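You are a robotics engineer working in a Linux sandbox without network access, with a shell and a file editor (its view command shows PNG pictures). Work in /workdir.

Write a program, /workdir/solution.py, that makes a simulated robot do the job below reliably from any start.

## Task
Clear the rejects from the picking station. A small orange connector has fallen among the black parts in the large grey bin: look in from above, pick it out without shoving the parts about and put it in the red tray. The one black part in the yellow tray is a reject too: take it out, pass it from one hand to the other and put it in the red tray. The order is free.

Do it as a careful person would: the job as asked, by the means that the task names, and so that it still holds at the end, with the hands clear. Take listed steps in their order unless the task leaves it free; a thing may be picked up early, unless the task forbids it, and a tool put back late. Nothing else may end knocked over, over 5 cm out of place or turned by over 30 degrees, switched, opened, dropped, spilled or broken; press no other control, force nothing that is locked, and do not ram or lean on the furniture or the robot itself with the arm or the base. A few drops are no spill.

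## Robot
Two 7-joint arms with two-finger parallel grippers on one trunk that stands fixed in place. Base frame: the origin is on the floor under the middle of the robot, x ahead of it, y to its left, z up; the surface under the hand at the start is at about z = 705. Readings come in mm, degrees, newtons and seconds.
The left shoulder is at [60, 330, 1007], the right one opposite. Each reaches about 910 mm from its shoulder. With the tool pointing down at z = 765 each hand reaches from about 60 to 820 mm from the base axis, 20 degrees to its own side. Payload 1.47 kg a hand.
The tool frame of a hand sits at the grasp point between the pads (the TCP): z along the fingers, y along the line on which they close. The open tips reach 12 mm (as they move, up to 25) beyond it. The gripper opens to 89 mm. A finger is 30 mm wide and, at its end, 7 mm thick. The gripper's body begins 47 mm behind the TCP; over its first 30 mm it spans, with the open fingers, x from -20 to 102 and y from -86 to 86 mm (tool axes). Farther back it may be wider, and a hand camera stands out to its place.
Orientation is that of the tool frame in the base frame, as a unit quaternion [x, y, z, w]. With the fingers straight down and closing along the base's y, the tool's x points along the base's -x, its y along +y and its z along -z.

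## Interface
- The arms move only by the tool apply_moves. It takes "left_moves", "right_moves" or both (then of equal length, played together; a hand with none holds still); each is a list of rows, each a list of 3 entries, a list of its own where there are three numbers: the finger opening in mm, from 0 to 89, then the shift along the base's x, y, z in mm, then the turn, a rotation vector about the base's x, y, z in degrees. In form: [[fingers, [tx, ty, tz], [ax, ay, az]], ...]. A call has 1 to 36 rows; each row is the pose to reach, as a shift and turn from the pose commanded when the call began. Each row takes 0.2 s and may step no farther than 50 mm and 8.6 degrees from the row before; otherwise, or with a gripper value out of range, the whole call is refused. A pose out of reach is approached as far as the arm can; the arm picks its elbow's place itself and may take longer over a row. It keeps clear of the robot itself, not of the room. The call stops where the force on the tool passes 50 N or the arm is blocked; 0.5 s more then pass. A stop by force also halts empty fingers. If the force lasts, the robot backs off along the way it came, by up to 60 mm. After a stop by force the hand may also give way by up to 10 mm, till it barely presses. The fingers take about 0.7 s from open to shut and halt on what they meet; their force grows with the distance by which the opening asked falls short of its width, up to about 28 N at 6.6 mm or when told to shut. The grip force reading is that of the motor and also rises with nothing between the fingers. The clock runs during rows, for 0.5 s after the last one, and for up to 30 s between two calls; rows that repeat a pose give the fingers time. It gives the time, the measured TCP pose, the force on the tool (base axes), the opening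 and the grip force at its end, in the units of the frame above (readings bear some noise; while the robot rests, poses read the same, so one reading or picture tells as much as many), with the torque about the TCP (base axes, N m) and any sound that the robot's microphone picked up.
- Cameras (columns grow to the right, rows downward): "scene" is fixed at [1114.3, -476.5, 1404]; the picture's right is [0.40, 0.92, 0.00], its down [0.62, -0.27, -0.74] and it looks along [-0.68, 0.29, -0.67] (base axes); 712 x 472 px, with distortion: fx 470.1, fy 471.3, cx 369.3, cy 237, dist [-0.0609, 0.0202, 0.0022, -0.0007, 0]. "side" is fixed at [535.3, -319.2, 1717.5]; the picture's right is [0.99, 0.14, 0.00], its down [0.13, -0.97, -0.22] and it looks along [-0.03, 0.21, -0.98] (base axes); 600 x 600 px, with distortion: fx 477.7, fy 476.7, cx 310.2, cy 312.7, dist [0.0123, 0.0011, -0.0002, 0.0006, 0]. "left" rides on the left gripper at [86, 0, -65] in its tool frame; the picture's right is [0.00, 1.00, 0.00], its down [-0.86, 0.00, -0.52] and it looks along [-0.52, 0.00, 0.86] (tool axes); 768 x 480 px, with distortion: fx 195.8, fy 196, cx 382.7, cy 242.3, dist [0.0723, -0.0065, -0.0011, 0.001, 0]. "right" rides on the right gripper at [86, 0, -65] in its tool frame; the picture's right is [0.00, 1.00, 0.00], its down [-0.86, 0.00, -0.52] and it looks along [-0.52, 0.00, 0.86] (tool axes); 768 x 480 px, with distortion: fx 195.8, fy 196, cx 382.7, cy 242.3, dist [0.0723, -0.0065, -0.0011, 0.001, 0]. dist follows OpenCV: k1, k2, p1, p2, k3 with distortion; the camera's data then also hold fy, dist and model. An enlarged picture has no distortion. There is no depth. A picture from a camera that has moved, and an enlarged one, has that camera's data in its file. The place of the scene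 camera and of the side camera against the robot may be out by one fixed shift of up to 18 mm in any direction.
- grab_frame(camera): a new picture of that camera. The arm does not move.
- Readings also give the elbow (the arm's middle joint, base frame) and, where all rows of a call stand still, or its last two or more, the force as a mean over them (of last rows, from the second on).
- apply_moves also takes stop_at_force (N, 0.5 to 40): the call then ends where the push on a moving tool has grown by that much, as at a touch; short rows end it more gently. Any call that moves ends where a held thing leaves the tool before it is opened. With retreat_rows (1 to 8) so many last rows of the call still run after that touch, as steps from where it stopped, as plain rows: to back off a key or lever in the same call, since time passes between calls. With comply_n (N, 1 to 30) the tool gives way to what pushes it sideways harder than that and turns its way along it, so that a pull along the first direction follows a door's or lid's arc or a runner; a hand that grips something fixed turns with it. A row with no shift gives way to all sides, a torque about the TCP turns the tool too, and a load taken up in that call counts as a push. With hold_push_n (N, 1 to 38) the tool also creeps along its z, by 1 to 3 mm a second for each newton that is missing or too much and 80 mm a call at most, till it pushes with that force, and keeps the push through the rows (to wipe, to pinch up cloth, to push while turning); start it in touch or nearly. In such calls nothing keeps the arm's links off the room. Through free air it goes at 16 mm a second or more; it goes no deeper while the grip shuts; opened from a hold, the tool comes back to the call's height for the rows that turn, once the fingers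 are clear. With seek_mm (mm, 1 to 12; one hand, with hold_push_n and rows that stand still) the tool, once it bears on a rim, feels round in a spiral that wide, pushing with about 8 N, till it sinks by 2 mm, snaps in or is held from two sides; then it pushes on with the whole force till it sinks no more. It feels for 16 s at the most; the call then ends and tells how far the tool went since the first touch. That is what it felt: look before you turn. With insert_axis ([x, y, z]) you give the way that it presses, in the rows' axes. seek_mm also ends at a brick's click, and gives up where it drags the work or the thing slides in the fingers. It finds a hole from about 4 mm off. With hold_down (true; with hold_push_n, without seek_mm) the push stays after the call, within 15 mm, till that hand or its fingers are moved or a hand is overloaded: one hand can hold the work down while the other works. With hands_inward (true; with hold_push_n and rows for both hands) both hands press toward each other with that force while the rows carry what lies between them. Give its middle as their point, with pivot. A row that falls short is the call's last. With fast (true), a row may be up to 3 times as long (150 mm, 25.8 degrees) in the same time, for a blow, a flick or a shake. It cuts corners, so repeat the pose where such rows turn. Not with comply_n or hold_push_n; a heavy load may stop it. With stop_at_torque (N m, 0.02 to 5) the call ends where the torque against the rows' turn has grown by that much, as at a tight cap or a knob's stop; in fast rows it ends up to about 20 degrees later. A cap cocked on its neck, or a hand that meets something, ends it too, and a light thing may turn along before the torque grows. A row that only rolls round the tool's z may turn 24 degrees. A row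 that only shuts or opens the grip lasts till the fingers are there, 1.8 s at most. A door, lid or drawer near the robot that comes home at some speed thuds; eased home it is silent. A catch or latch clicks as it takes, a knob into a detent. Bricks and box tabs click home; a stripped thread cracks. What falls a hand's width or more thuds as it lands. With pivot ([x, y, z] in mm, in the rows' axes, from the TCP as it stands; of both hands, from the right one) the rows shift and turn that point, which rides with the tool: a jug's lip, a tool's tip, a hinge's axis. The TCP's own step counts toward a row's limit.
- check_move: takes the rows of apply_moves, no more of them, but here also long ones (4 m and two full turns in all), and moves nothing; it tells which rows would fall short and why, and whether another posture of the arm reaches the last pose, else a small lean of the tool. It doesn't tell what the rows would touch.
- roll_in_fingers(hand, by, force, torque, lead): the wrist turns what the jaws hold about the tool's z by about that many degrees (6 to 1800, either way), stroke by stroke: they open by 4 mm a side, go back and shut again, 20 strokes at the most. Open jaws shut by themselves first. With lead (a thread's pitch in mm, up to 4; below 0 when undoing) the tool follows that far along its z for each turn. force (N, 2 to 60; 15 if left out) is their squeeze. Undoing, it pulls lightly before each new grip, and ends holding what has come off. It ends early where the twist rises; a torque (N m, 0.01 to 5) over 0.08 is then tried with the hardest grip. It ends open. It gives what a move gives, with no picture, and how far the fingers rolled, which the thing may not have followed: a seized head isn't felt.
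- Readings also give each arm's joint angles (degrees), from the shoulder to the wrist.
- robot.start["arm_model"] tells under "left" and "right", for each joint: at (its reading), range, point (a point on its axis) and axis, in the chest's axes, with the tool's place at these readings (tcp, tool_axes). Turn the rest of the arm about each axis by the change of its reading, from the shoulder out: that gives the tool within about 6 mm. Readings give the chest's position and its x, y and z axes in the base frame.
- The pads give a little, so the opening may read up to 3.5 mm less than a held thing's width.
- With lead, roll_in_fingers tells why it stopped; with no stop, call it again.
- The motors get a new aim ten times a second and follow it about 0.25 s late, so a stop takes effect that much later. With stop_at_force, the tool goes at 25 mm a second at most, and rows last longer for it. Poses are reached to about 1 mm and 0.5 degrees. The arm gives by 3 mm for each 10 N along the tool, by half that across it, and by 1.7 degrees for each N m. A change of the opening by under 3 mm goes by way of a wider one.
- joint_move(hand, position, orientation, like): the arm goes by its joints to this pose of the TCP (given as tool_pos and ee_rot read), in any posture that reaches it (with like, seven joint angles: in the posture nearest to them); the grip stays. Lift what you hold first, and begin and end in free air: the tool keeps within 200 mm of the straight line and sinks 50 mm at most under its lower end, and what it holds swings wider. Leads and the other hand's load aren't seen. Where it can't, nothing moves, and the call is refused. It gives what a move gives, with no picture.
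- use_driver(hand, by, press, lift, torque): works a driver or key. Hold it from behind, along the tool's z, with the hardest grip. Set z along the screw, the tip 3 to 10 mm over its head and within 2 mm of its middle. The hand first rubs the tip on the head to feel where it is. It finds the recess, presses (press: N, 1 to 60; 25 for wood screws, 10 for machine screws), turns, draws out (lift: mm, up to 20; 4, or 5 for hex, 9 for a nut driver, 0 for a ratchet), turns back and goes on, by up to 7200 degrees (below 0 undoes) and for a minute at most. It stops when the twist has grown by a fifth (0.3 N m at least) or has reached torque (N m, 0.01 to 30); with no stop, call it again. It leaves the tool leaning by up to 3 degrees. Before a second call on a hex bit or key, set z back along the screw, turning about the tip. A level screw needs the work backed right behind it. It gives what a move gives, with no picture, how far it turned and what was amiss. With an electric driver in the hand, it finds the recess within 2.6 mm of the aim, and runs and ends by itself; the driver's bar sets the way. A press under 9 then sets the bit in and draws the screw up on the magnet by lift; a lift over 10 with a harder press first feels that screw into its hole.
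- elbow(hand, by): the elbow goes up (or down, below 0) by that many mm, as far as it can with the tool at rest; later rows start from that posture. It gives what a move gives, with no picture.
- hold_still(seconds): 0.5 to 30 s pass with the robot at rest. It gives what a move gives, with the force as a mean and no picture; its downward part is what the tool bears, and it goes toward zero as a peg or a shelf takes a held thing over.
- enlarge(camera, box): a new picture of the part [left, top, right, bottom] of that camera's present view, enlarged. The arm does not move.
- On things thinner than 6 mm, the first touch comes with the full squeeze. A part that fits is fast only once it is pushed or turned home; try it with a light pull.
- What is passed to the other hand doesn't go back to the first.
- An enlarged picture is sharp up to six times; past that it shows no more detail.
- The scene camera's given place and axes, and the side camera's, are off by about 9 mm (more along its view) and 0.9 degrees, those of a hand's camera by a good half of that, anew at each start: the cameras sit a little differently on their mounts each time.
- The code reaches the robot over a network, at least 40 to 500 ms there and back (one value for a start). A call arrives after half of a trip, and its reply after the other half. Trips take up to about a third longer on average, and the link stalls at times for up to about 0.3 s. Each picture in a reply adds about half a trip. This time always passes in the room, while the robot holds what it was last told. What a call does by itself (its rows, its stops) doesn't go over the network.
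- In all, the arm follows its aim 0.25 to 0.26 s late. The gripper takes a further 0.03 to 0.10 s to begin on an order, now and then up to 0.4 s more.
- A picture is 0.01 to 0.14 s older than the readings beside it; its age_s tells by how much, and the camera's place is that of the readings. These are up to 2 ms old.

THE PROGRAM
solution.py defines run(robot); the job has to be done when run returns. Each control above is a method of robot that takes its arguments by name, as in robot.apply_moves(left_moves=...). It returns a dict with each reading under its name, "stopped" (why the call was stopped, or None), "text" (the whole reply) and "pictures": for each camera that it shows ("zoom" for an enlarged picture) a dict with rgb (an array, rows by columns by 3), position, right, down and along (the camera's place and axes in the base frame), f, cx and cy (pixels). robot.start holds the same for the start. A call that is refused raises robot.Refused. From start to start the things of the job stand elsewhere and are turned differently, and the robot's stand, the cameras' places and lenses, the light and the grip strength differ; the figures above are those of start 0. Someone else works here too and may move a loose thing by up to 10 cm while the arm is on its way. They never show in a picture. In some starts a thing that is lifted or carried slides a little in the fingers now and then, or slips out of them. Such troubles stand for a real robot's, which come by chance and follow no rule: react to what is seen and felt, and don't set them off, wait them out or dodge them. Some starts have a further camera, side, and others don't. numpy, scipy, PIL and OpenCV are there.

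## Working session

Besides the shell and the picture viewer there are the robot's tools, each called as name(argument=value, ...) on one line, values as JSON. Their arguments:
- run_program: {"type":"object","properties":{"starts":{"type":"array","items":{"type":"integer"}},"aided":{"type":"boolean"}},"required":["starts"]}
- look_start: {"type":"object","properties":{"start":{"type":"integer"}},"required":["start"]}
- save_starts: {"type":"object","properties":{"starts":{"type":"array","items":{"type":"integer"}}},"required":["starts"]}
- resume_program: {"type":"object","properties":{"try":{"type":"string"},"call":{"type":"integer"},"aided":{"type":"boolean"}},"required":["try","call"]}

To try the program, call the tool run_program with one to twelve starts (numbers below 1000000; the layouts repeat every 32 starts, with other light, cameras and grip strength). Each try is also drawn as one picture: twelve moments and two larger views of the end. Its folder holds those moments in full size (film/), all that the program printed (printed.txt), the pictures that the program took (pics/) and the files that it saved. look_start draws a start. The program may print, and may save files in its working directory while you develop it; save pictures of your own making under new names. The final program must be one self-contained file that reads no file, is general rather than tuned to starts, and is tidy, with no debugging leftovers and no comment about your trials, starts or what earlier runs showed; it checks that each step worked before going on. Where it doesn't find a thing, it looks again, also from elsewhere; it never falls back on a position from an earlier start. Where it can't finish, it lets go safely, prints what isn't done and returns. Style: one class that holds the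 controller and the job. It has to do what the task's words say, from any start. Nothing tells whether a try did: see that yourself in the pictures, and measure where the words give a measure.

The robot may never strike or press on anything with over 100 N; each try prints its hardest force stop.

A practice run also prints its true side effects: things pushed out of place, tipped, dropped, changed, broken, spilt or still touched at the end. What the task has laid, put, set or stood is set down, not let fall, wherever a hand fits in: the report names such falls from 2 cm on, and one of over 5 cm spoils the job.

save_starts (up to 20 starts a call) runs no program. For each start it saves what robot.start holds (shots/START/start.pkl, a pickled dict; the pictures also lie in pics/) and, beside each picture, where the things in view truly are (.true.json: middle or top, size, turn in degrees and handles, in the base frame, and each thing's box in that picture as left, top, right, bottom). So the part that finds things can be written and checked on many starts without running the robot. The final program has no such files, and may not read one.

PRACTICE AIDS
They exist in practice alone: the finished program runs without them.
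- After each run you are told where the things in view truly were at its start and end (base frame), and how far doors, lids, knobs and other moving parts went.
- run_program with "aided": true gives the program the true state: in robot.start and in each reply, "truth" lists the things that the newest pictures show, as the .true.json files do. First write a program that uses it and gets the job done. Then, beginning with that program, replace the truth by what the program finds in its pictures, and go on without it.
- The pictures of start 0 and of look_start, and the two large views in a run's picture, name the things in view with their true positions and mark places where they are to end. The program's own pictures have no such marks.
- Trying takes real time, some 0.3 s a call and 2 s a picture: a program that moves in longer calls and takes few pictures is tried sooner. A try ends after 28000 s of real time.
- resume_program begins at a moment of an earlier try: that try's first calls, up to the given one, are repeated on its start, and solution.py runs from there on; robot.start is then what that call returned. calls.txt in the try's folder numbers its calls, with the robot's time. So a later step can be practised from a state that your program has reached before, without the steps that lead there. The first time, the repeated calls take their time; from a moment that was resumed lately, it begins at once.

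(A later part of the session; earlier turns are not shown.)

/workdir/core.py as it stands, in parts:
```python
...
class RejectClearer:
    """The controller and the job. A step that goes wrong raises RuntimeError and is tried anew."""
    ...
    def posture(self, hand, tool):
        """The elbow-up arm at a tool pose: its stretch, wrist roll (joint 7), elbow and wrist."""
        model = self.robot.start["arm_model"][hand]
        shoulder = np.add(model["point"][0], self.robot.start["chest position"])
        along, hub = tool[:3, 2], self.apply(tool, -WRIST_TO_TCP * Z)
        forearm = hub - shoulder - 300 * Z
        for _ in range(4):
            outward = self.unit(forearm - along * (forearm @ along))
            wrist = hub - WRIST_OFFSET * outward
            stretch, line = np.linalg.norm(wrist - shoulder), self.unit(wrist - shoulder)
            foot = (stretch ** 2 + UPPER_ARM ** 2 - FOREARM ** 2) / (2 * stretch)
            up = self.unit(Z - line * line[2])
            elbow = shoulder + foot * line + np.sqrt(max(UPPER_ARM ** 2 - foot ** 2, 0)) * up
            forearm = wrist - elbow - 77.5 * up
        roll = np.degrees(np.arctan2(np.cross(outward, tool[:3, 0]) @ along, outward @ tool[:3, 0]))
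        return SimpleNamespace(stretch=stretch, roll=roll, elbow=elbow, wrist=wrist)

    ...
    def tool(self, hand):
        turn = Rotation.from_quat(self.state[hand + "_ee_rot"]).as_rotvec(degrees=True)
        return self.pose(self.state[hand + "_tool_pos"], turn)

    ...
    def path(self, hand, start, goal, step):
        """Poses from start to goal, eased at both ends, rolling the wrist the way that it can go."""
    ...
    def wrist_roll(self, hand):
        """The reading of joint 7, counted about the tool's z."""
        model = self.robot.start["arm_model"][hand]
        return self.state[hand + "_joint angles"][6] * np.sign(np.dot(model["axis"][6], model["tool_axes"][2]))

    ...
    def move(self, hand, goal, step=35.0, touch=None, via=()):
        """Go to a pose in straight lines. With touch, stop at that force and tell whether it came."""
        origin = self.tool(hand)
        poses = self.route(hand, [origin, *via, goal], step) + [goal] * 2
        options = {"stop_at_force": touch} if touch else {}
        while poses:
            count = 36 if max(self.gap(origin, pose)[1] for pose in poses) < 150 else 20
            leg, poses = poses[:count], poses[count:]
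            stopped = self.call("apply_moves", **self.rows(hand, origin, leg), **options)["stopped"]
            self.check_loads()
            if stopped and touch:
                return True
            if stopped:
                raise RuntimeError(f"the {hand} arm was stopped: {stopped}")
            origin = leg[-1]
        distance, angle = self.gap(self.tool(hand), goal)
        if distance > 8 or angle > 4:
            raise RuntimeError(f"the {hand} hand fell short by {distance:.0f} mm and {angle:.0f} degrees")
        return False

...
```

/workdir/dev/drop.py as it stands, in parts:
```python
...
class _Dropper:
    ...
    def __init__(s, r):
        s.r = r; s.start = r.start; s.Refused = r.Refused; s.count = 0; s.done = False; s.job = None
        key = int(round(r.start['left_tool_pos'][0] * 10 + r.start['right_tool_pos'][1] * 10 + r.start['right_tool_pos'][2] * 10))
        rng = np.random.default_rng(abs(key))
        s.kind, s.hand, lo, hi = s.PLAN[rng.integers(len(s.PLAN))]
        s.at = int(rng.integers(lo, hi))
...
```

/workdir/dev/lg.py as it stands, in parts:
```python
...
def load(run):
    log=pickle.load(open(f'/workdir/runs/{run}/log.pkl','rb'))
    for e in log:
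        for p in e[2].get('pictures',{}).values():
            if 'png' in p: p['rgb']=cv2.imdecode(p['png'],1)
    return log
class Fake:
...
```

```bash
cd /workdir && sed -n 520,1100p core.py
```

```text
            pose = self.pose(turn=change[3:]) @ guess
            pose[:3, 3] = guess[:3, 3] + change[:3]
            return pose

        slack, change = np.array(slack, float), np.zeros(6)
        for scale in (3.0, 0.7):
            def residuals(x):
                errors = self.misfit(kind, moved(x * slack), sightings)
                return np.r_[np.sign(errors) * scale * np.sqrt(np.log1p((errors / scale) ** 2)), 2 * x]
            change = least_squares(residuals, change, max_nfev=25).x
        pose = moved(change * slack)
        return pose, np.minimum(np.abs(self.misfit(kind, pose, sightings)), 5).mean()

    def find_tray(self, colour, view):
        """Update the tray's pose from a view; tell whether it was seen well enough."""
        for blob in self.blobs(view, self.colour_mask(view, colour), 1500)[:3]:
            flat = self.at_height(view, blob[:, 0], TABLE + 0.7 * TRAY_HEIGHT)[:, :2].astype(np.float32)
            middle, size, yaw = cv2.minAreaRect(flat)
            pixels = self.rim_pixels(view, blob)
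            if min(size) < 90 or max(size) > 280 or len(pixels) < 40:
                continue
            guess = self.pose([*middle, TABLE], (yaw + 90 * (size[1] > size[0])) * Z)
            pose, error = self.fit(colour, guess, [(view, pixels)], (40, 40, 0.3, 0.01, 0.01, 30))
            self.note("tray", colour, pose[:3, 3], np.degrees(np.arctan2(pose[1, 0], pose[0, 0])) % 90, error)
            if error < 2.2:
                self.trays[colour] = pose
                return True
        return False

    def tray_in_place(self, colour, view):
        """Tell whether as much of the tray as a close view shows agrees with its known pose."""
        blobs = self.blobs(view, self.colour_mask(view, colour), 1500)
        pixels = self.rim_pixels(view, blobs[0]) if blobs else ()
        if len(pixels) < 10:
            return bool(blobs)
        error = np.percentile(np.abs(self.misfit(colour, self.trays[colour], [(view, pixels)])), 65)
        self.note("tray check", colour, error)
        return error < 11

    def candidates(self, kind, view, near, radius):
        """Places and outlines of patches that may be the thing, within a radius of a point, nearest first.

        Black parts in the bin or in the blue tray are never the reject.
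        """
        thinnest, least, most = {"connector": (15, 600, 6000), "part": (28, 1100, 9000)}[kind]
        found = []
        for blob in self.blobs(view, self.colour_mask(view, kind), 200):
            in_bin = self.in_bin(self.at_height(view, blob[:, 0].mean(0), TABLE + BIN_HEIGHT)[0]) or self.in_bin(
                self.at_height(view, blob[:, 0].mean(0), TABLE + 100)[0])
            height = TABLE + (100 if in_bin else 25)
            middle, size, _ = cv2.minAreaRect(self.at_height(view, blob[:, 0], height)[:, :2].astype(np.float32))
            place, pixels = np.array([*middle, height]), self.rim_pixels(view, blob)
            if not (in_bin or self.on_table(place)) or kind == "part" and (in_bin or self.tray_under(place) == "blue"):
                continue
            sized = min(size) > thinnest and least < size[0] * size[1] < most and len(pixels) > 20
            if sized and np.linalg.norm(middle - near[:2]) < radius:
                found.append((place, self.sharpen(view, pixels) if kind == "connector" else pixels))
        return sorted(found, key=lambda item: np.linalg.norm((item[0] - near)[:2]))

    def estimate(self, kind, sightings):
        """The pose of the connector or the part from its outlines in two or more views."""
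        matrix, vector = np.zeros((3, 3)), np.zeros(3)
        for view, pixels in sightings:
            ray = self.unit(self.at_height(view, cv2.minAreaRect(pixels.astype(np.float32))[0], 0)[0] - view.place)
            matrix += np.eye(3) - np.outer(ray, ray)
            vector += (np.eye(3) - np.outer(ray, ray)) @ view.place
        middle = np.linalg.solve(matrix, vector)
        if kind == "connector":
            flat = self.at_height(*sightings[-1], middle[2])[:, :2].astype(np.float32)
            _, size, yaw = cv2.minAreaRect(flat)
            heading = self.pose(middle, (yaw + 90 * (size[1] > size[0])) * Z)
            guesses = [heading @ self.pose(turn=turn) for turn in ((0, 0, 0), (35, 0, 0), (0, 40, 0), (0, -40, 0))]
        else:
            guesses = [self.pose(middle, yaw * Z) @ self.pose(turn=tilt * X)
                       for tilt, yaws in ((0, (0, 90)), (70, range(0, 360, 60)), (160, range(0, 360, 90))) for yaw in yaws]
        fits = []
        for guess in guesses:
            fits.append(self.fit(kind, guess, sightings, (30, 30, 30, 40, 40, 40)))
            if fits[-1][1] < 0.3:
                break
        return min(fits, key=lambda item: item[1])

    def viewpoints(self, hand, point, height, offsets=(0,)):
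        """Clear tool poses side by side from which the hand camera has a point in plain view."""
        if self.in_bin(point):
            return [self.over_bin(point, 2 * offset) for offset in offsets]
        homeward = self.unit((PARK[hand][0] - point) * [1, 1, 0])
        shifts = [0 * X, -40 * X, -80 * X, -130 * X, 60 * homeward, 130 * homeward]
        options = []
        for yaw, shift in itertools.product(range(-180, 180, 30), shifts):
            frame = self.pose([*point[:2], TABLE + height - 65] + shift, yaw * Z)
            tools = [frame @ self.aimed([-50, offset, 0], -Z, X) for offset in offsets]
            options.append((max(30 - self.clearance(hand, tools, OPEN), 0) + self.strain(hand, tools[0])
                            + np.linalg.norm(shift) / 15 + self.gap(tools[0], self.tool(hand))[1] / 25, tools))
        return min(options, key=lambda item: item[0])[1]

    def look_from(self, hand, tool):
        self.travel(hand, tool)
        if not self.held[hand] and self.opening[hand] != OPEN:
            self.grip(hand, OPEN)
        return self.look(hand)

    def search_places(self):
        """Points that cover the table in front of the bin."""
        return list(self.apply(self.bin, self.grid((-300, -150), (0, 220, -220), (25,))))

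    def see_tray(self, hand, colour):
        """Look at a tray where it was, else all over the table, and give the view of it."""
        known = [self.trays[colour][:3, 3]] if colour in self.trays else []
        for place in known + self.search_places():
            tool = self.viewpoints(hand, place, 260)[0]
            if self.clearance(hand, [tool], OPEN) < 10:
                continue
            view = self.look_from(hand, tool)
            if not self.find_tray(colour, view):
                continue
            if np.linalg.norm((self.trays[colour][:3, 3] - place)[:2]) > 60:
                view = self.look_from(hand, self.viewpoints(hand, self.trays[colour][:3, 3], 260)[0])
                self.find_tray(colour, view)
            return view
        raise RuntimeError(f"the {colour} tray was not found")

    def measure(self, hand, kind, near):
        """The thing near a point, from three views: its pose and outlines, or None if it is not there."""
        sightings, tools = [], self.viewpoints(hand, near, 210, (-50, 50, 0))
        if self.clearance(hand, tools, OPEN) < 10:
            return None
        for tool in tools:
            view = self.look_from(hand, tool)
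            found = self.candidates(kind, view, near, 130)
            sightings += [(view, pixels) for _, pixels in found[:1]]
        if len(sightings) < 2:
            return None
        for colour in self.trays:
            if np.linalg.norm((self.trays[colour][:3, 3] - near)[:2]) < 170:
                self.find_tray(colour, sightings[-1][0])
        pose, error = self.estimate(kind, sightings)
        self.note("located", kind, pose[:3, 3], pose[:3, 0], pose[:3, 2], error)
        if error > 2 or not 0 < pose[2, 3] - TABLE < (BIN_HEIGHT if self.in_bin(pose[:3, 3]) else 70):
            return None
        self.last_seen[kind] = pose[:3, 3]
        return SimpleNamespace(kind=kind, pose=pose, sightings=sightings)

    def search(self, kind):
        """Look all over the table, and in the bin for the connector; yield the places where the thing may lie."""
        near, found = self.last_seen[kind], []
        places = self.search_places() + [self.apply(self.bin, HEAP)] * (kind == "connector")
        for place in sorted(places, key=lambda place: np.linalg.norm((place - near)[:2])):
            tool = self.viewpoints("right", place, 330)[0]
            if self.clearance("right", [tool], OPEN) < 10:
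                continue
            self.park("left")
            for spot, _ in self.candidates(kind, self.look_from("right", tool), place, 330):
                if all(np.linalg.norm(spot - other) > 40 for other in found):
                    found.append(spot)
                    yield spot

    def locate(self, kind):
        """Measure the thing where it was last seen, or else search for it; give the hand to take it, and the thing.

        The left hand takes the part, unless that has been passed already or lies beyond its reach.
        """
        for spot in itertools.chain([self.last_seen[kind]], self.search(kind)):
            stretch = self.posture("left", self.aimed([*spot[:2], TABLE + 30], -Z, X)).stretch
            left = kind == "part" and not self.passed and (stretch < MAX_REACH - 10 or self.tray_under(spot) == "yellow")
            hand = "left" if left else "right"
            self.park(OTHER[hand])
            thing = self.measure(hand, kind, spot)
            if thing:
                return hand, thing
        raise RuntimeError(f"the {kind} was not found")

    def litter(self, view, colour):
        """Points of whatever lies in a tray."""
        x, y = self.shapes[colour].max(0)[:2] - 8
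        points = self.apply(self.trays[colour], self.grid(np.arange(-x, x + 1, 4), np.arange(-y, y + 1, 4), (22,)))
        low, high = HUES[colour]
        bare = (view.hue > low) & (view.hue < high) & (view.saturation > 0.25) & (view.value > 0.05)
        other = cv2.morphologyEx((~bare).astype(np.uint8) & view.clear, cv2.MORPH_OPEN, np.ones((11, 11)))
        points = points[self.sample(other, self.project(view, points), 0) > 0.5]
        return np.concatenate([points + rise * Z for rise in (-12, 0, 12)]) if len(points) > 20 else points[:0]

    def rib_direction(self, part):
        """The direction of an upright part's rib: the one along which the longest edges run."""
        patch = self.grid(np.linspace(-20, 20, 21), np.arange(-10, 10.1, 0.5), (9,))

        def edges(yaw):
            points = self.apply(self.pose(part.pose[:3, 3], yaw * Z), patch)
            shades = [self.sample(view.value, self.project(view, points), 0).reshape(21, -1) for view, _ in part.sightings]
            return np.abs(np.median(np.diff(np.sqrt(shades)), axis=1)).sum()

        return self.pose(turn=max(range(0, 180, 3), key=edges) * Z)[:3, 0]

    # ---------------------------------------------------------------- picking, passing, placing

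    def connector_grasps(self, connector):
        """Ways to grip the orange body across; toward its higher end it stands clearer of what lies round it."""
        middle, length = connector.pose[:3, 3], connector.pose[:3, 0]
        for outward, sideways in itertools.product((-12, 0, 10, 18, 22, 25, 28, 32, 38), range(-24, 25, 6)):
            along = self.unit(np.r_[np.tan(np.radians([outward, sideways])), -1])
            flank = min(connector.pose[:3, 1:3].T, key=lambda axis: abs(axis @ along))
            across, skew, slant = self.unit(flank - along * (flank @ along)), abs(flank @ along), abs(length @ along)
            for sign, shift in itertools.product((-1, 1), (-8, 0, 8)):
                depth = 12 - 12 * slant - self.tip(CONNECTOR_WIDTH)
                tool = self.aimed(middle + shift * length + depth * along, along, sign * np.cross(across, along))
                cost = 12 * skew + 14 * abs(across[2]) + 8 * slant + abs(shift) / 8 - 2 * shift * np.clip(length[2], -0.3, 0.3)
                yield tool, CONNECTOR_WIDTH + 22 * skew, (4.5,), cost

    def part_grasps(self, part):
        """Ways to grip the flange across, as nearly along the part's axis as may be, or else the rib."""
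        middle, axis = part.pose[:3, 3], part.pose[:3, 2]
        lying = abs(axis[2]) < 0.8
        if lying:
            headings = [np.degrees(np.arctan2(axis[1], axis[0])) + turn for turn in (-90, 90)]
        else:
            headings = range(-180, 180, 10)
        for heading, lean, depth in itertools.product(headings, range(-50, 51, 10) if lying else (0, -20, 20), (22, 16)):
            across = self.pose(turn=heading * Z)[:3, 0]
            along = self.pose(turn=lean * across)[:3, :3] @ -Z
            tool = self.aimed(middle + (depth - self.tip(FLANGE_WIDTH)) * along, along, np.cross(across, along))
            cost = 12 * (1 - abs(axis @ along)) + 10 * abs(axis @ across) + (22 - depth) / 2
            yield tool, FLANGE_WIDTH, (12, 8, 5) if lying else (8, 5, 3), cost + (0 if lying else abs(lean) / 3)
        if axis[2] > 0.9 and self.tray_under(middle):
            rib = self.rib_direction(part)
            for sign in (-1, 1):
                yield self.aimed(middle + (3 + self.tip(RIB_WIDTH)) * Z, -Z, sign * rib), RIB_WIDTH, (8,), 15

    def plan_grasp(self, hand, thing):
        """The best grasp: the tool pose, the way in, the thing's width there and the opening on the way."""
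        middle = thing.pose[:3, 3]
        colour = self.tray_under(middle)
        litter = self.litter(thing.sightings[-1][0], colour) if colour else np.zeros((0, 3))
        own = self.apply(thing.pose, self.bulk(thing.kind)[:, :3])
        litter = litter[self.beyond(own[:, :2], litter[:, :2]) > 14]
        options = []
        for tool, width, margins, cost in (self.part_grasps if thing.kind == "part" else self.connector_grasps)(thing):
            way = -self.unit(Z - tool[:3, 1] * tool[2, 1])
            tips = self.apply(tool, self.grid((-15, 15), (-width / 2 - 7, width / 2 + 7), (self.tip(width),)))
            tool = self.pose(way * max(TABLE + TRAY_FLOOR * bool(colour) + 2 - tips[:, 2].min(), 0) / way[2]) @ tool
            cost += self.strain(hand, tool) + self.gap(tool, self.tool(hand))[1] / 60
            cost += 5 * sum(max(np.divide(self.gap(tool, other), (10, 12))) < 1 for other in self.failed_grasps)
            if options and cost > min(option.cost for option in options):
                continue
            shut = self.clearance(hand, [tool], width, litter)
            for margin in margins:
                tools = [self.pose(-back * way) @ tool for back in (0, 15, HOVER)]
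                room = min(shut, self.clearance(hand, tools, width + 2 * margin, litter))
                options.append(SimpleNamespace(
                    tool=tool, way=way, width=width, opening=width + 2 * margin, room=room,
                    cost=cost + 2 * max(6 - room, 0) + max(15 - room, 0) / 5 + 1.5 * (margins[0] - margin)))
        grasp = min(options, key=lambda option: option.cost)
        self.note("grasp", thing.kind, *(grasp.tool[:3, k] for k in (3, 0, 1, 2)), grasp.opening, grasp.cost, grasp.room)
        if grasp.room < -2:
            raise RuntimeError(f"the {hand} hand has no room to grip the {thing.kind}")
        return grasp

    def correction(self, hand, thing):
        """Look again from close by: check that the thing is still there, and give the shift across the view."""
        view, middle = self.look(hand), thing.pose[:3, 3]
        found = self.candidates(thing.kind, view, middle, 130)
        if not found:
            raise RuntimeError(f"the {thing.kind} is gone")
        close = [(view, found[0][1])]
        if np.median(np.abs(self.misfit(thing.kind, thing.pose, close))) > 4:
            self.last_seen[thing.kind] = found[0][0]
            raise RuntimeError(f"the {thing.kind} has moved")
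        shift = self.fit(thing.kind, thing.pose, close, (4, 4, 4, 0.1, 0.1, 0.1))[0][:3, 3] - middle
        ray = self.unit(middle - view.place)
        self.note("correction", shift - ray * (shift @ ray), shift @ ray)
        return self.pose(shift - ray * (shift @ ray))

    def take(self, hand, kind, pose, width):
        """Shut the fingers on a thing and check that it is between them."""
        felt = self.grip(hand, SHUT)
        self.note("gripped", kind, felt, self.state[hand + "_ft_force"])
        if not 0.55 * width < felt < width + 8:
            self.grip(hand, max(felt, width) + 10)
            self.move(hand, self.tool(hand) @ self.pose(-HOVER * Z), 10)
            raise RuntimeError(f"the {hand} hand missed the {kind}")
        self.held[hand] = SimpleNamespace(kind=kind, pose=np.linalg.inv(self.tool(hand)) @ pose, width=felt)

    def release(self, hand):
        """Open the fingers a little round the load and lift them clear."""
        self.held[hand] = None
        self.grip(hand, self.width(hand) + 12)
        self.move(hand, self.pose(70 * Z) @ self.tool(hand), 10)

    def pick(self, kind):
        hand, thing = self.locate(kind)
        grasp = self.plan_grasp(hand, thing)
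        self.opening[hand] = grasp.opening
        self.travel(hand, self.pose(-HOVER * grasp.way) @ grasp.tool)
        shift = self.correction(hand, thing)
        tool = shift @ grasp.tool
        self.failed_grasps.append(tool)
        if (self.move(hand, self.pose(-36 * grasp.way) @ tool, 8, touch=4) or self.move(hand, tool, 3, touch=3)):
            short = self.gap(self.tool(hand), tool)[0]
            self.note("touch", short)
            self.move(hand, self.pose(-(HOVER if short > 11 else 2) * grasp.way) @ self.tool(hand), 10)
            if short > 11:
                raise RuntimeError(f"the fingers met something beside the {kind}")
        self.take(hand, kind, shift @ thing.pose, grasp.width)
        self.failed_grasps.pop()
        if grasp.width == RIB_WIDTH:
            self.draw_off_wall(hand)
        else:
            self.move(hand, self.pose(-HOVER * grasp.way) @ self.tool(hand), 10)

    def draw_off_wall(self, hand):
        """Move a part held by its rib toward the tray's middle, where the fingers fit round its flange."""
        start = self.tool(hand)
        inward = 35 * self.unit((self.trays[self.tray_under(start[:3, 3])] - start)[:3, 3] * [1, 1, 0])
        self.move(hand, self.pose(4 * Z) @ start)
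        self.move(hand, self.pose(4 * Z + inward) @ start, 5, touch=4)
        self.move(hand, self.pose(-5 * Z) @ self.tool(hand), 2, touch=2.5)
        self.release(hand)

    def plan_hand_over(self):
        """Poses of the giving and the taking hand: face to face, the fingers crossed round the flange."""
        load = self.held["left"]
        axis = load.pose[:3, 2] * np.sign(load.pose[2, 2])
        tilt = np.clip(np.degrees(np.arctan2(axis[0], axis[2])), -30, 30)
        facing = self.pose(load.pose[:3, 3], tilt * Y) @ self.aimed([0, 0, 0], -Z, Y)
        body = self.apply(np.linalg.inv(facing) @ load.pose, self.shapes["part"])[:, 1]
        facing = facing @ self.pose([0, (body.min() + body.max()) / 2, -1])
        options = []
        for x, share in itertools.product((390, 350, 430), (0, 0.5, 1)):
            giver = self.aimed([x, -40, TABLE + 160], -Y, [0.906, 0, -0.423]) @ self.pose(turn=-share * tilt * Y)
            taker = giver @ facing
            taker = taker @ self.pose(turn=180 * Z * (taker[2, 0] < 0))
            room = min(self.clearance("left", [giver, giver @ self.pose(-90 * Z)], OPEN),
                       self.clearance("right", [taker, taker @ self.pose(-80 * Z)], OPEN))
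            options.append((max(20 - room, 0) + abs(x - 390) / 40 + abs(share - 0.5), giver, facing))
        return *min(options, key=lambda item: item[0])[1:], np.ptp(body)

    def hand_over(self):
        """Pass the part from the left hand to the right."""
        giver, facing, width = self.plan_hand_over()
        self.travel("left", giver)
        taker = self.tool("left") @ facing
        taker = taker @ self.pose(turn=180 * Z * (taker[2, 0] < 0))
        self.opening["right"] = OPEN
        self.travel("right", taker @ self.pose(-80 * Z))
        try:
            if self.move("right", taker, 5, touch=5) and self.gap(self.tool("right"), taker)[0] > 6:
                raise RuntimeError("the right hand met something before it was round the part")
            self.take("right", "part", self.tool("left") @ self.held["left"].pose, width)
        except RuntimeError:
            self.move("right", taker @ self.pose(-80 * Z), 15)
            raise
        self.held["left"] = None
        self.grip("left", OPEN)
        self.passed = self.width("right") > width / 2
        self.move("left", giver @ self.pose(-90 * Z), 15)

    def plan_place(self, hand, colour, litter):
        """The tool pose that sets the load on a tray's floor with the most room round it, and that room."""
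        load, tray = self.held[hand], self.trays[colour]
        level = self.aimed([0, 0, 0], -Z, X)
        if load.kind == "connector":
            length = load.pose[:3, 0] * np.sign(load.pose[0, 0])
            level = level @ self.pose(turn=np.clip(np.degrees(np.arcsin(length[2])), -40, 40) * Y)
        half = load.width / 2 + 7
        body = self.apply(level @ load.pose, self.shapes[load.kind])
        tips = self.apply(level, self.grid((-15, 15), (-half, half), (self.tip(load.width),)))
        foot = np.r_[(body.min(0) + body.max(0))[:2] / 2, min(body[:, 2].min(), tips[:, 2].min())]
        spots = self.grid(*[(-35, -30, -20, 0, 20, 30, 35)] * 2)
        if colour == "red" and not len(litter):
            spots = spots[np.abs(spots).max(1) >= 35]
        options = []
        for yaw in range(0, 360, 45):
            for spot in spots:
                tool = tray @ self.pose([*spot, TRAY_FLOOR], yaw * Z) @ self.pose(-foot) @ level
                room = self.clearance(hand, [tool], load.width + 12, litter)
                options.append((self.strain(hand, tool) + 2 * max(8 - room, 0) + max(18 - room, 0) / 2
                                + self.gap(tool, self.tool(hand))[1] / 60, tool, room))
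        cost, tool, room = min(options, key=lambda item: item[0])
        self.note("place", load.kind, tool[:3, 3], tool[:3, 0], tool[:3, 2], cost, room, len(litter))
        if room < -4:
            raise RuntimeError(f"there is no room in the {colour} tray")
        return tool, room

    def place(self, hand, colour):
        """Lower the load into a tray till it bears on the floor; a load that has slid gets there early."""
        self.park(OTHER[hand])
        tool, room = self.plan_place(hand, colour, self.litter(self.see_tray(hand, colour), colour))
        hover = self.pose((HOVER + 10) * Z) @ tool
        self.travel(hand, hover)
        if not self.tray_in_place(colour, self.look(hand)):
            raise RuntimeError(f"the {colour} tray has moved")
        if not self.move(hand, self.pose(30 * Z) @ tool, 5, touch=3):
            self.move(hand, self.pose(-8 * Z) @ tool, 2, touch=2.5)
        early = self.tool(hand)[2, 3] - tool[2, 3]
        self.note("set down", early, self.state[hand + "_ft_force"])
        if early > (29 if room > 7 else 15):
            self.move(hand, hover, 10)
            raise RuntimeError(f"the {hand} hand met something above the {colour} tray's floor")
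        self.release(hand)

    def let_go(self):
        """Set down whatever is still held, by touch, right below the hand."""
        for hand in self.held:
            if self.held[hand]:
                below = self.tool(hand)
                below[2, 3] = TABLE
                self.move(hand, below, 4, touch=3)
                self.release(hand)

    # ---------------------------------------------------------------- the job

    def survey(self):
        """Calibrate both hand cameras, and find the bin, the trays and about where the rejects lie."""
        pictures = {hand: [self.robot.start["pictures"][hand]] for hand in PARK}
        left = self.tool("left")
        for tool in (self.pose(min(380 - left[0, 3], 0) * X) @ left, self.aimed(PARK["left"][0], -Z, PARK["left"][1])):
            self.move("left", tool)
            pictures["left"].append(self.snap("left"))
        fits = []
        for y in (-320, -250, -390):
            for tool in (self.aimed([450, y, 1060], -Z, X), self.aimed([560, y, 1060], [0.5, 0, -0.866], X)):
                self.move("right", tool)
                pictures["right"].append(self.snap("right"))
            calibrated = [self.calibrate(hand, pictures[hand]) for hand in PARK]
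            over_table, over_rim = (self.develop("right", picture) for picture in pictures["right"][-2:])
            fits.append(self.find_bin(over_rim))
            if fits[-1][0] > 0.78 and all(calibrated):
                break
        score, pose = max(fits, key=lambda fit: fit[0])
        if score < 0.5:
            raise RuntimeError("the bin was not found")
        self.bin = pose
        views = [over_table] + [self.develop(hand, pictures[hand][0]) for hand in PARK]
        for colour in ("blue", "yellow", "red"):
            if not any(self.find_tray(colour, view) for view in views) and colour != "blue":
                self.see_tray("right", colour)
        self.last_seen["part"] = self.apply(self.trays["yellow"], 30 * Z)
        heap = self.apply(self.bin, HEAP)
        found = self.candidates("connector", over_rim, heap, BIN_HALF)
        self.last_seen["connector"] = found[0][0] if found else heap

    def deliver(self, kind):
        """Set a reject down in the red tray, then look which of those brought so far lie in it."""
        self.place("right", "red")
        view, middle = self.see_tray("right", "red"), self.trays["red"][:3, 3]
        self.delivered = [reject for reject in self.delivered + [kind] if any(
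            self.tray_under(place) == "red" for place, _ in self.candidates(reject, view, middle, 120))]
        if kind not in self.delivered:
            raise RuntimeError(f"the {kind} does not lie in the red tray")

    def clear(self, kind):
        """Bring a reject to the red tray. Each round takes the step that is due, also after trouble."""
        for _ in range(ROUNDS):
            if kind in self.delivered:
                return
            load = self.held["right"]
            if load and (load.kind == "connector" or self.passed):
                self.attempt(self.deliver, load.kind)
            elif load:
                self.attempt(self.place, "right", "yellow")
            elif not self.held["left"]:
                self.attempt(self.pick, kind)
            elif not self.attempt(self.hand_over) and self.held["left"]:
                self.attempt(self.place, "left", "yellow")
        self.attempt(self.let_go, times=2)

    def attempt(self, step, *arguments, times=1):
        """Try a step till it works, so many times at the most, and tell whether it did."""
        for _ in range(times):
            try:
                step(*arguments)
                return True
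            except (RuntimeError, ValueError, cv2.error) as trouble:
                print(f"Trouble: {trouble}.")
        return False

    def run(self):
        if self.attempt(self.survey, times=2):
            for kind in REJECTS * 2:
                self.clear(kind)
            for hand in PARK:
                self.attempt(self.park, hand, times=2)
        for kind in REJECTS:
            print(f"The {kind} lies in the red tray." if kind in self.delivered
                  else f"Not done: the {kind} has not been set down in the red tray.")


def run(robot):
    RejectClearer(robot).run()
```

```bash
cd /workdir && cat dev/lg.py dev/tail.py dev/build.sh dev/ed.py && ls runs 2>/dev/null | tail -5; ls; cat dev/tr.py
```

```text
import pickle, cv2, numpy as np, sys
sys.path.insert(0,'/workdir')
np.set_printoptions(precision=2, suppress=True, linewidth=200)
def load(run):
    log=pickle.load(open(f'/workdir/runs/{run}/log.pkl','rb'))
    for e in log:
        for p in e[2].get('pictures',{}).values():
            if 'png' in p: p['rgb']=cv2.imdecode(p['png'],1)
    return log
class Fake:
    class Refused(Exception): pass
    def __init__(s,log): s.log=log; s.start=log[0][2]; s.i=0
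    def __getattr__(s,name):
        def f(**kw):
            s.i+=1
            n,k,o=s.log[s.i]
            assert n==name,(s.i,n,name)
            return o
        return f


# ---- development wrapper
import pickle as _pk, traceback as _tb, time as _tm
np.set_printoptions(precision=2, suppress=True, linewidth=200)
class _Rec:
    def __init__(s, r):
        s.r = r; s.start = r.start; s.Refused = r.Refused; s.log = [('start', {}, r.start)]; s.lines = []
    def __getattr__(s, name):
        def f(**kw):
            out = getattr(s.r, name)(**kw); s.log.append((name, kw, out))
            if out.get('stopped'): s.say('STOP', out['stopped'])
            return out
        return f
    def say(s, *a):
        t = [e[2]['time'] for e in s.log if 'time' in e[2]][-1]
        s.lines.append(f'[{len(s.log)-1} {t:.0f}s] ' + ' '.join(f'{x:.2f}' if isinstance(x, float) else str(x) for x in a))
def run(robot):
    rec = _Rec(robot); job = RejectClearer(rec); job.note = rec.say
    globals()['print'] = lambda *a: rec.say('PRINT', *a)
    try: job.run()
    except Exception: rec.say(_tb.format_exc()[-900:])
    del globals()['print']
    for e in rec.log:
        for p in e[2].get('pictures', {}).values(): p['png'] = cv2.imencode('.png', p.pop('rgb'))[1]
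    _pk.dump(rec.log, open('log.pkl', 'wb')); open('notes.txt', 'w').write('\n'.join(rec.lines) + '\n')
    print([l.replace("PRINT ","")[:90] for l in rec.lines if "PRINT" in l or "Trace" in l][-5:], 'cpu', round(_tm.process_time()))
cd /workdir; cat core.py dev/tail.py > solution.py; python3 -c "import solution"
class Ed:
    def __init__(s): s.s=open('/workdir/core.py').read()
    def rep(s,a,b):
        assert s.s.count(a)==1,(s.s.count(a),a)
        s.s=s.s.replace(a,b)
    def between(s,a,b,new):
        i=s.s.index(a); j=s.s.index(b,i) if b else len(s.s)
        s.s=s.s[:i]+new+s.s[j:]
    def save(s): open('/workdir/core.py','w').write(s.s)
012_start74
012_start75
012_start76
012_start77
012_start78
core.py
dev
pics
runs
shots
solution.py
start0
import sys; sys.path.insert(0,'/workdir/dev')
from lg import *
run,hand,name,a,b=sys.argv[1:6]
log=pickle.load(open(f'/workdir/runs/{run}/log.pkl','rb'))
for i in range(int(a),min(int(b)+1,len(log))):
    n,k,o=log[i]
    t=[t for t in o.get('truth',[]) if name in t['name']]
    t=t[0] if t else {}
    if n=='grab_frame': print(i,'pic',k['camera'],t.get('centre'),t.get('tilt'),t.get('foot_top_z')); continue
    print(i,round(o['time'],1),len(k.get(hand+'_moves',[])),k.get('stop_at_force'),o.get(hand+'_tool_pos'),o.get(hand+'_ft_force'),o.get(hand+'_moment'),o.get(hand+'_grip_width'),o.get(hand+'_grasp_force'),'|',t.get('centre'),t.get('tilt'),t.get('foot_top_z'),(o.get('stopped') or '')[:60],o.get('sound',''))
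```

```bash
cd /workdir && cat > dev/t_str.py <<'EOF'
import sys,glob; sys.path.insert(0,'/workdir/dev')
from lg import *
import core
rows=[];stops={}
for f in sorted(glob.glob('/workdir/runs/0[01][0129]_start*/log.pkl')):
    run=f.split('/')[-2]
    if int(run[:3])<9: continue
    log=pickle.load(open(f,'rb'))
    j=core.RejectClearer(Fake(log))
    for i,(n,k,o) in enumerate(log):
        if o.get('stopped'):
            import re
            s=re.sub(r'[-\d.]+','#',o['stopped']); stops.setdefault(s,[]).append((run,i))
        if 'left_tool_pos' not in o: continue
        j.state.update(o)
        for h in ('left','right'):
            if n=='apply_moves' and h+'_moves' in k:
                t=j.tool(h); a=j.posture(h,t); q=o[h+'_joint angles']
                rows.append((run,i,h,a.stretch,a.roll,j.wrist_roll(h),*q,*t[:3,3],*t[:3,2]))
pickle.dump(rows,open('dev/str.pkl','wb'))
print(log[0][2]['arm_model']['right']['range'])
for s,v in stops.items(): print(len(v),s,v[:3])
R=np.array([r[3:] for r in rows])
for lo in range(230,400,10):
    m=(R[:,0]>=lo)&(R[:,0]<lo+10)
    if m.any(): print(lo,m.sum(),'j4',R[m,6].min(),R[m,6].max(),'j6',R[m,8].min(),R[m,8].max(), 'rollerr',np.abs(R[m,1]-R[m,2]).max())
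for c in range(7): print(c+1,R[:,3+c].min(),R[:,3+c].max())
m=np.abs(R[:,8])<15
for r in [rows[i] for i in np.where(m)[0]][:30]: print(r[:3],np.array(r[3:]))
EOF
python3 dev/t_str.py
```

```text
[[-175.0, 175.0], [-116.0, 118.0], [-175.0, 175.0], [-3.0, 181.0], [-175.0, 175.0], [-95.0, 178.0], [-175.0, 175.0]]
94 stopped in row # (right hand): the force on the tool changed by as much as was asked; the commanded pose now lies on the row's line, as far along as the tool got [('009_start12', 29), ('009_start12', 61), ('009_start19', 29)]
13 induced drop of connector at row # near [#, #, #] [('010_start41', 23), ('010_start42', 24), ('010_start44', 21)]
14 induced drop of part at row # near [#, #, #] [('010_start43', 46), ('010_start48', 56), ('010_start49', 47)]
1 stopped in row # (left hand): the held thing left the tool; the commanded pose is now the measured one [('011_start68', 46)]
9 stopped in row # (left hand): the force on the tool passed its limit at # N (the readings are from after the stop); the commanded pose is now the measured one [('011_start69', 117), ('011_start69', 121), ('011_start69', 124)]
2 stopped in row # (right hand): the arm was blocked (arm near the robot's body); the commanded pose is now the measured one [('012_start75', 28), ('012_start75', 30)]
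230 33 j4 153.2 167.1 j6 -13.5 85.5 rollerr 99.78084916093117
240 68 j4 153.6 163.0 j6 -2.4 86.9 rollerr 82.54359244100597
250 62 j4 154.6 161.0 j6 -1.6 65.1 rollerr 30.16320674307429
260 41 j4 151.1 163.1 j6 -4.7 59.9 rollerr 89.94563181873238
270 27 j4 148.9 158.9 j6 12.9 100.5 rollerr 44.467722213480535
280 101 j4 146.7 158.8 j6 -2.0 110.4 rollerr 72.94396849668252
290 108 j4 145.0 156.9 j6 -28.2 105.2 rollerr 82.11068820933875
300 95 j4 140.7 153.8 j6 -5.4 100.6 rollerr 66.1819643329071
310 82 j4 138.1 164.7 j6 -31.2 123.7 rollerr 117.5217046684262
320 23 j4 138.1 147.8 j6 -5.4 64.7 rollerr 41.451513173767495
330 42 j4 136.4 142.4 j6 23.1 79.5 rollerr 42.910631665090186
340 37 j4 133.8 145.6 j6 23.6 73.4 rollerr 42.87516540496927
350 62 j4 128.1 163.2 j6 -16.5 124.8 rollerr 202.8457007079285
360 57 j4 126.9 141.2 j6 -3.2 105.6 rollerr 51.86592713949907
370 242 j4 124.7 133.6 j6 18.8 118.3 rollerr 58.89903972517999
380 128 j4 123.5 134.4 j6 3.5 106.0 rollerr 50.75035517540912
390 44 j4 122.0 131.6 j6 14.0 104.8 rollerr 50.04621101269673
1 -152.1 165.2
2 -112.5 105.6
3 -149.5 154.9
4 32.5 178.5
5 -105.9 132.3
6 -31.2 124.8
7 -176.5 153.9
('009_start12', 29, 'right') [ 391.37   -3.91   22.2   -18.     28.8    20.3   127.5   -32.7    14.     22.2   577.5  -277.7   743.      0.23    0.03   -0.97]
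('009_start12', 30, 'right') [ 391.36   -3.93   22.2   -18.     28.8    20.3   127.5   -32.7    14.     22.2   577.5  -277.8   743.      0.23    0.03   -0.97]
('009_start12', 49, 'left') [311.5   48.68  14.8  -60.8  101.    71.3  151.4   18.4   -0.4  -14.8  350.5  -40.5  866.2   -0.03  -1.     0.01]
('009_start12', 53, 'left') [308.49  48.8   14.9  -61.   101.2   71.3  152.1   18.3   -0.8  -14.9  346.5  -40.9  868.5   -0.04  -1.     0.02]
('009_start19', 29, 'right') [ 355.6    40.1    16.1    43.8    23.9   -23.9   136.9    17.8    12.6    16.1   510.6  -204.8   738.6     0.18   -0.03   -0.98]
('009_start19', 30, 'right') [ 355.56   40.09   16.1    43.8    23.9   -23.9   136.9    17.8    12.6    16.1   510.6  -204.9   738.6     0.18   -0.03   -0.98]
('009_start19', 48, 'left') [313.07  49.26  18.8  -60.6  100.7   71.7  150.8   22.7    0.4  -18.8  350.3  -40.8  863.7   -0.04  -1.     0.02]
('009_start19', 52, 'left') [313.96  49.31  18.8  -60.6  100.7   71.6  150.6   22.7    0.6  -18.8  350.9  -40.8  863.4   -0.04  -1.     0.02]
('009_start2', 27, 'right') [ 207.14   -2.29   -9.7   -17.5    -5.2    21.1   166.7    11.3     7.6    -9.7   387.5  -325.9   773.6     0.19    0.01   -0.98]
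('009_start2', 28, 'right') [ 212.52   -2.71   10.4   -13.4     4.6    10.    165.4   -16.2    -0.6    10.4   389.8  -324.5   742.2     0.19    0.01   -0.98]
('009_start2', 29, 'right') [ 213.08   -2.59   10.5   -13.3     4.6     9.9   165.3   -16.2    -0.5    10.5   389.9  -324.4   742.1     0.18    0.01   -0.98]
('009_start2', 47, 'left') [312.    49.54  30.5  -60.    98.8   74.1  149.6   37.4    2.   -30.5  349.4  -39.8  865.7   -0.04  -1.     0.03]
('009_start2', 51, 'left') [312.9   49.43  30.4  -59.9   98.6   74.1  149.5   37.4    2.4  -30.4  349.3  -39.9  865.5   -0.04  -1.     0.03]
('009_start32', 29, 'right') [ 202.6    64.31   75.9    27.6     1.3   -29.3   165.9   -49.6     5.4    75.9   361.5  -302.2   743.4     0.16   -0.09   -0.98]
('009_start32', 30, 'right') [ 202.68   64.29   75.8    27.6     1.3   -29.3   165.9   -49.5     5.4    75.8   361.6  -302.2   743.4     0.16   -0.09   -0.98]
('009_start32', 48, 'left') [302.46  49.24   6.1  -61.4  102.6   69.   153.7    6.6   -5.4   -6.1  350.8  -39.8  866.     0.01  -1.    -0.01]
('009_start32', 50, 'right') [ 281.67 -140.65  -72.5    94.2  -100.9  -121.8   157.6   -26.3    14.6   -72.5   350.7   -47.8   867.2     0.      1.      0.01]
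('009_start32', 51, 'right') [ 280.14 -140.65  -72.2    94.2  -100.4  -121.6   157.9   -26.3    14.1   -72.2   351.4   -49.1   866.5     0.01    1.      0.  ]
('009_start32', 52, 'left') [303.46  49.42   6.2  -61.6  102.9   68.8  153.5    6.5   -4.7   -6.2  350.9  -39.7  866.1    0.01  -1.     0.  ]
('009_start32', 53, 'left') [279.53  50.77   6.3  -82.1   92.1   65.2  158.9    6.6   12.9   -6.3  348.8   50.   863.8    0.01  -1.     0.  ]
('009_start33', 29, 'right') [ 361.29   20.32    2.8    42.8    20.4   -22.2   135.5    16.3    14.8     2.8   521.5  -182.9   765.8     0.2     0.02   -0.98]
('009_start33', 30, 'right') [ 360.31   20.32    2.8    42.8    20.2   -22.3   135.7    16.3    14.7     2.8   520.6  -183.3   765.8     0.2     0.02   -0.98]
('009_start33', 48, 'left') [306.14  49.76  20.8  -60.8  101.7   72.3  152.1   24.5   -3.2  -20.8  349.8  -40.2  863.5   -0.01  -1.     0.  ]
('009_start33', 50, 'right') [ 283.96 -140.65  -83.6    96.4   -96.9  -118.5   158.    -10.9    14.    -83.6   349.5   -47.4   865.5    -0.01    1.      0.01]
('009_start33', 51, 'right') [ 284.86 -140.46  -83.5    96.3   -96.6  -118.4   157.8   -10.9    14.    -83.5   352.1   -49.5   864.2    -0.      1.      0.  ]
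('009_start33', 52, 'left') [306.44  49.61  20.7  -60.9  101.6   72.3  152.    24.5   -2.9  -20.7  350.3  -39.8  864.2   -0.01  -1.     0.  ]
('009_start34', 27, 'right') [ 205.32   -2.42  -11.5   -20.2    -5.2    25.3   166.8    14.2     7.7   -11.5   384.7  -321.3   771.8     0.18    0.01   -0.98]
('009_start34', 28, 'right') [ 211.53   -3.3     8.3   -17.6     4.2    14.9   165.7   -13.8     0.5     8.3   385.9  -322.8   742.2     0.17    0.01   -0.99]
('009_start34', 29, 'right') [ 211.51   -3.33    8.3   -17.7     4.2    15.    165.7   -13.8     0.5     8.3   385.9  -322.9   742.3     0.17    0.01   -0.99]
('009_start34', 47, 'left') [312.71  48.98  40.5  -58.3   95.2   76.   147.7   51.     4.3  -40.5  350.5  -40.   865.5   -0.04  -1.     0.02]
```

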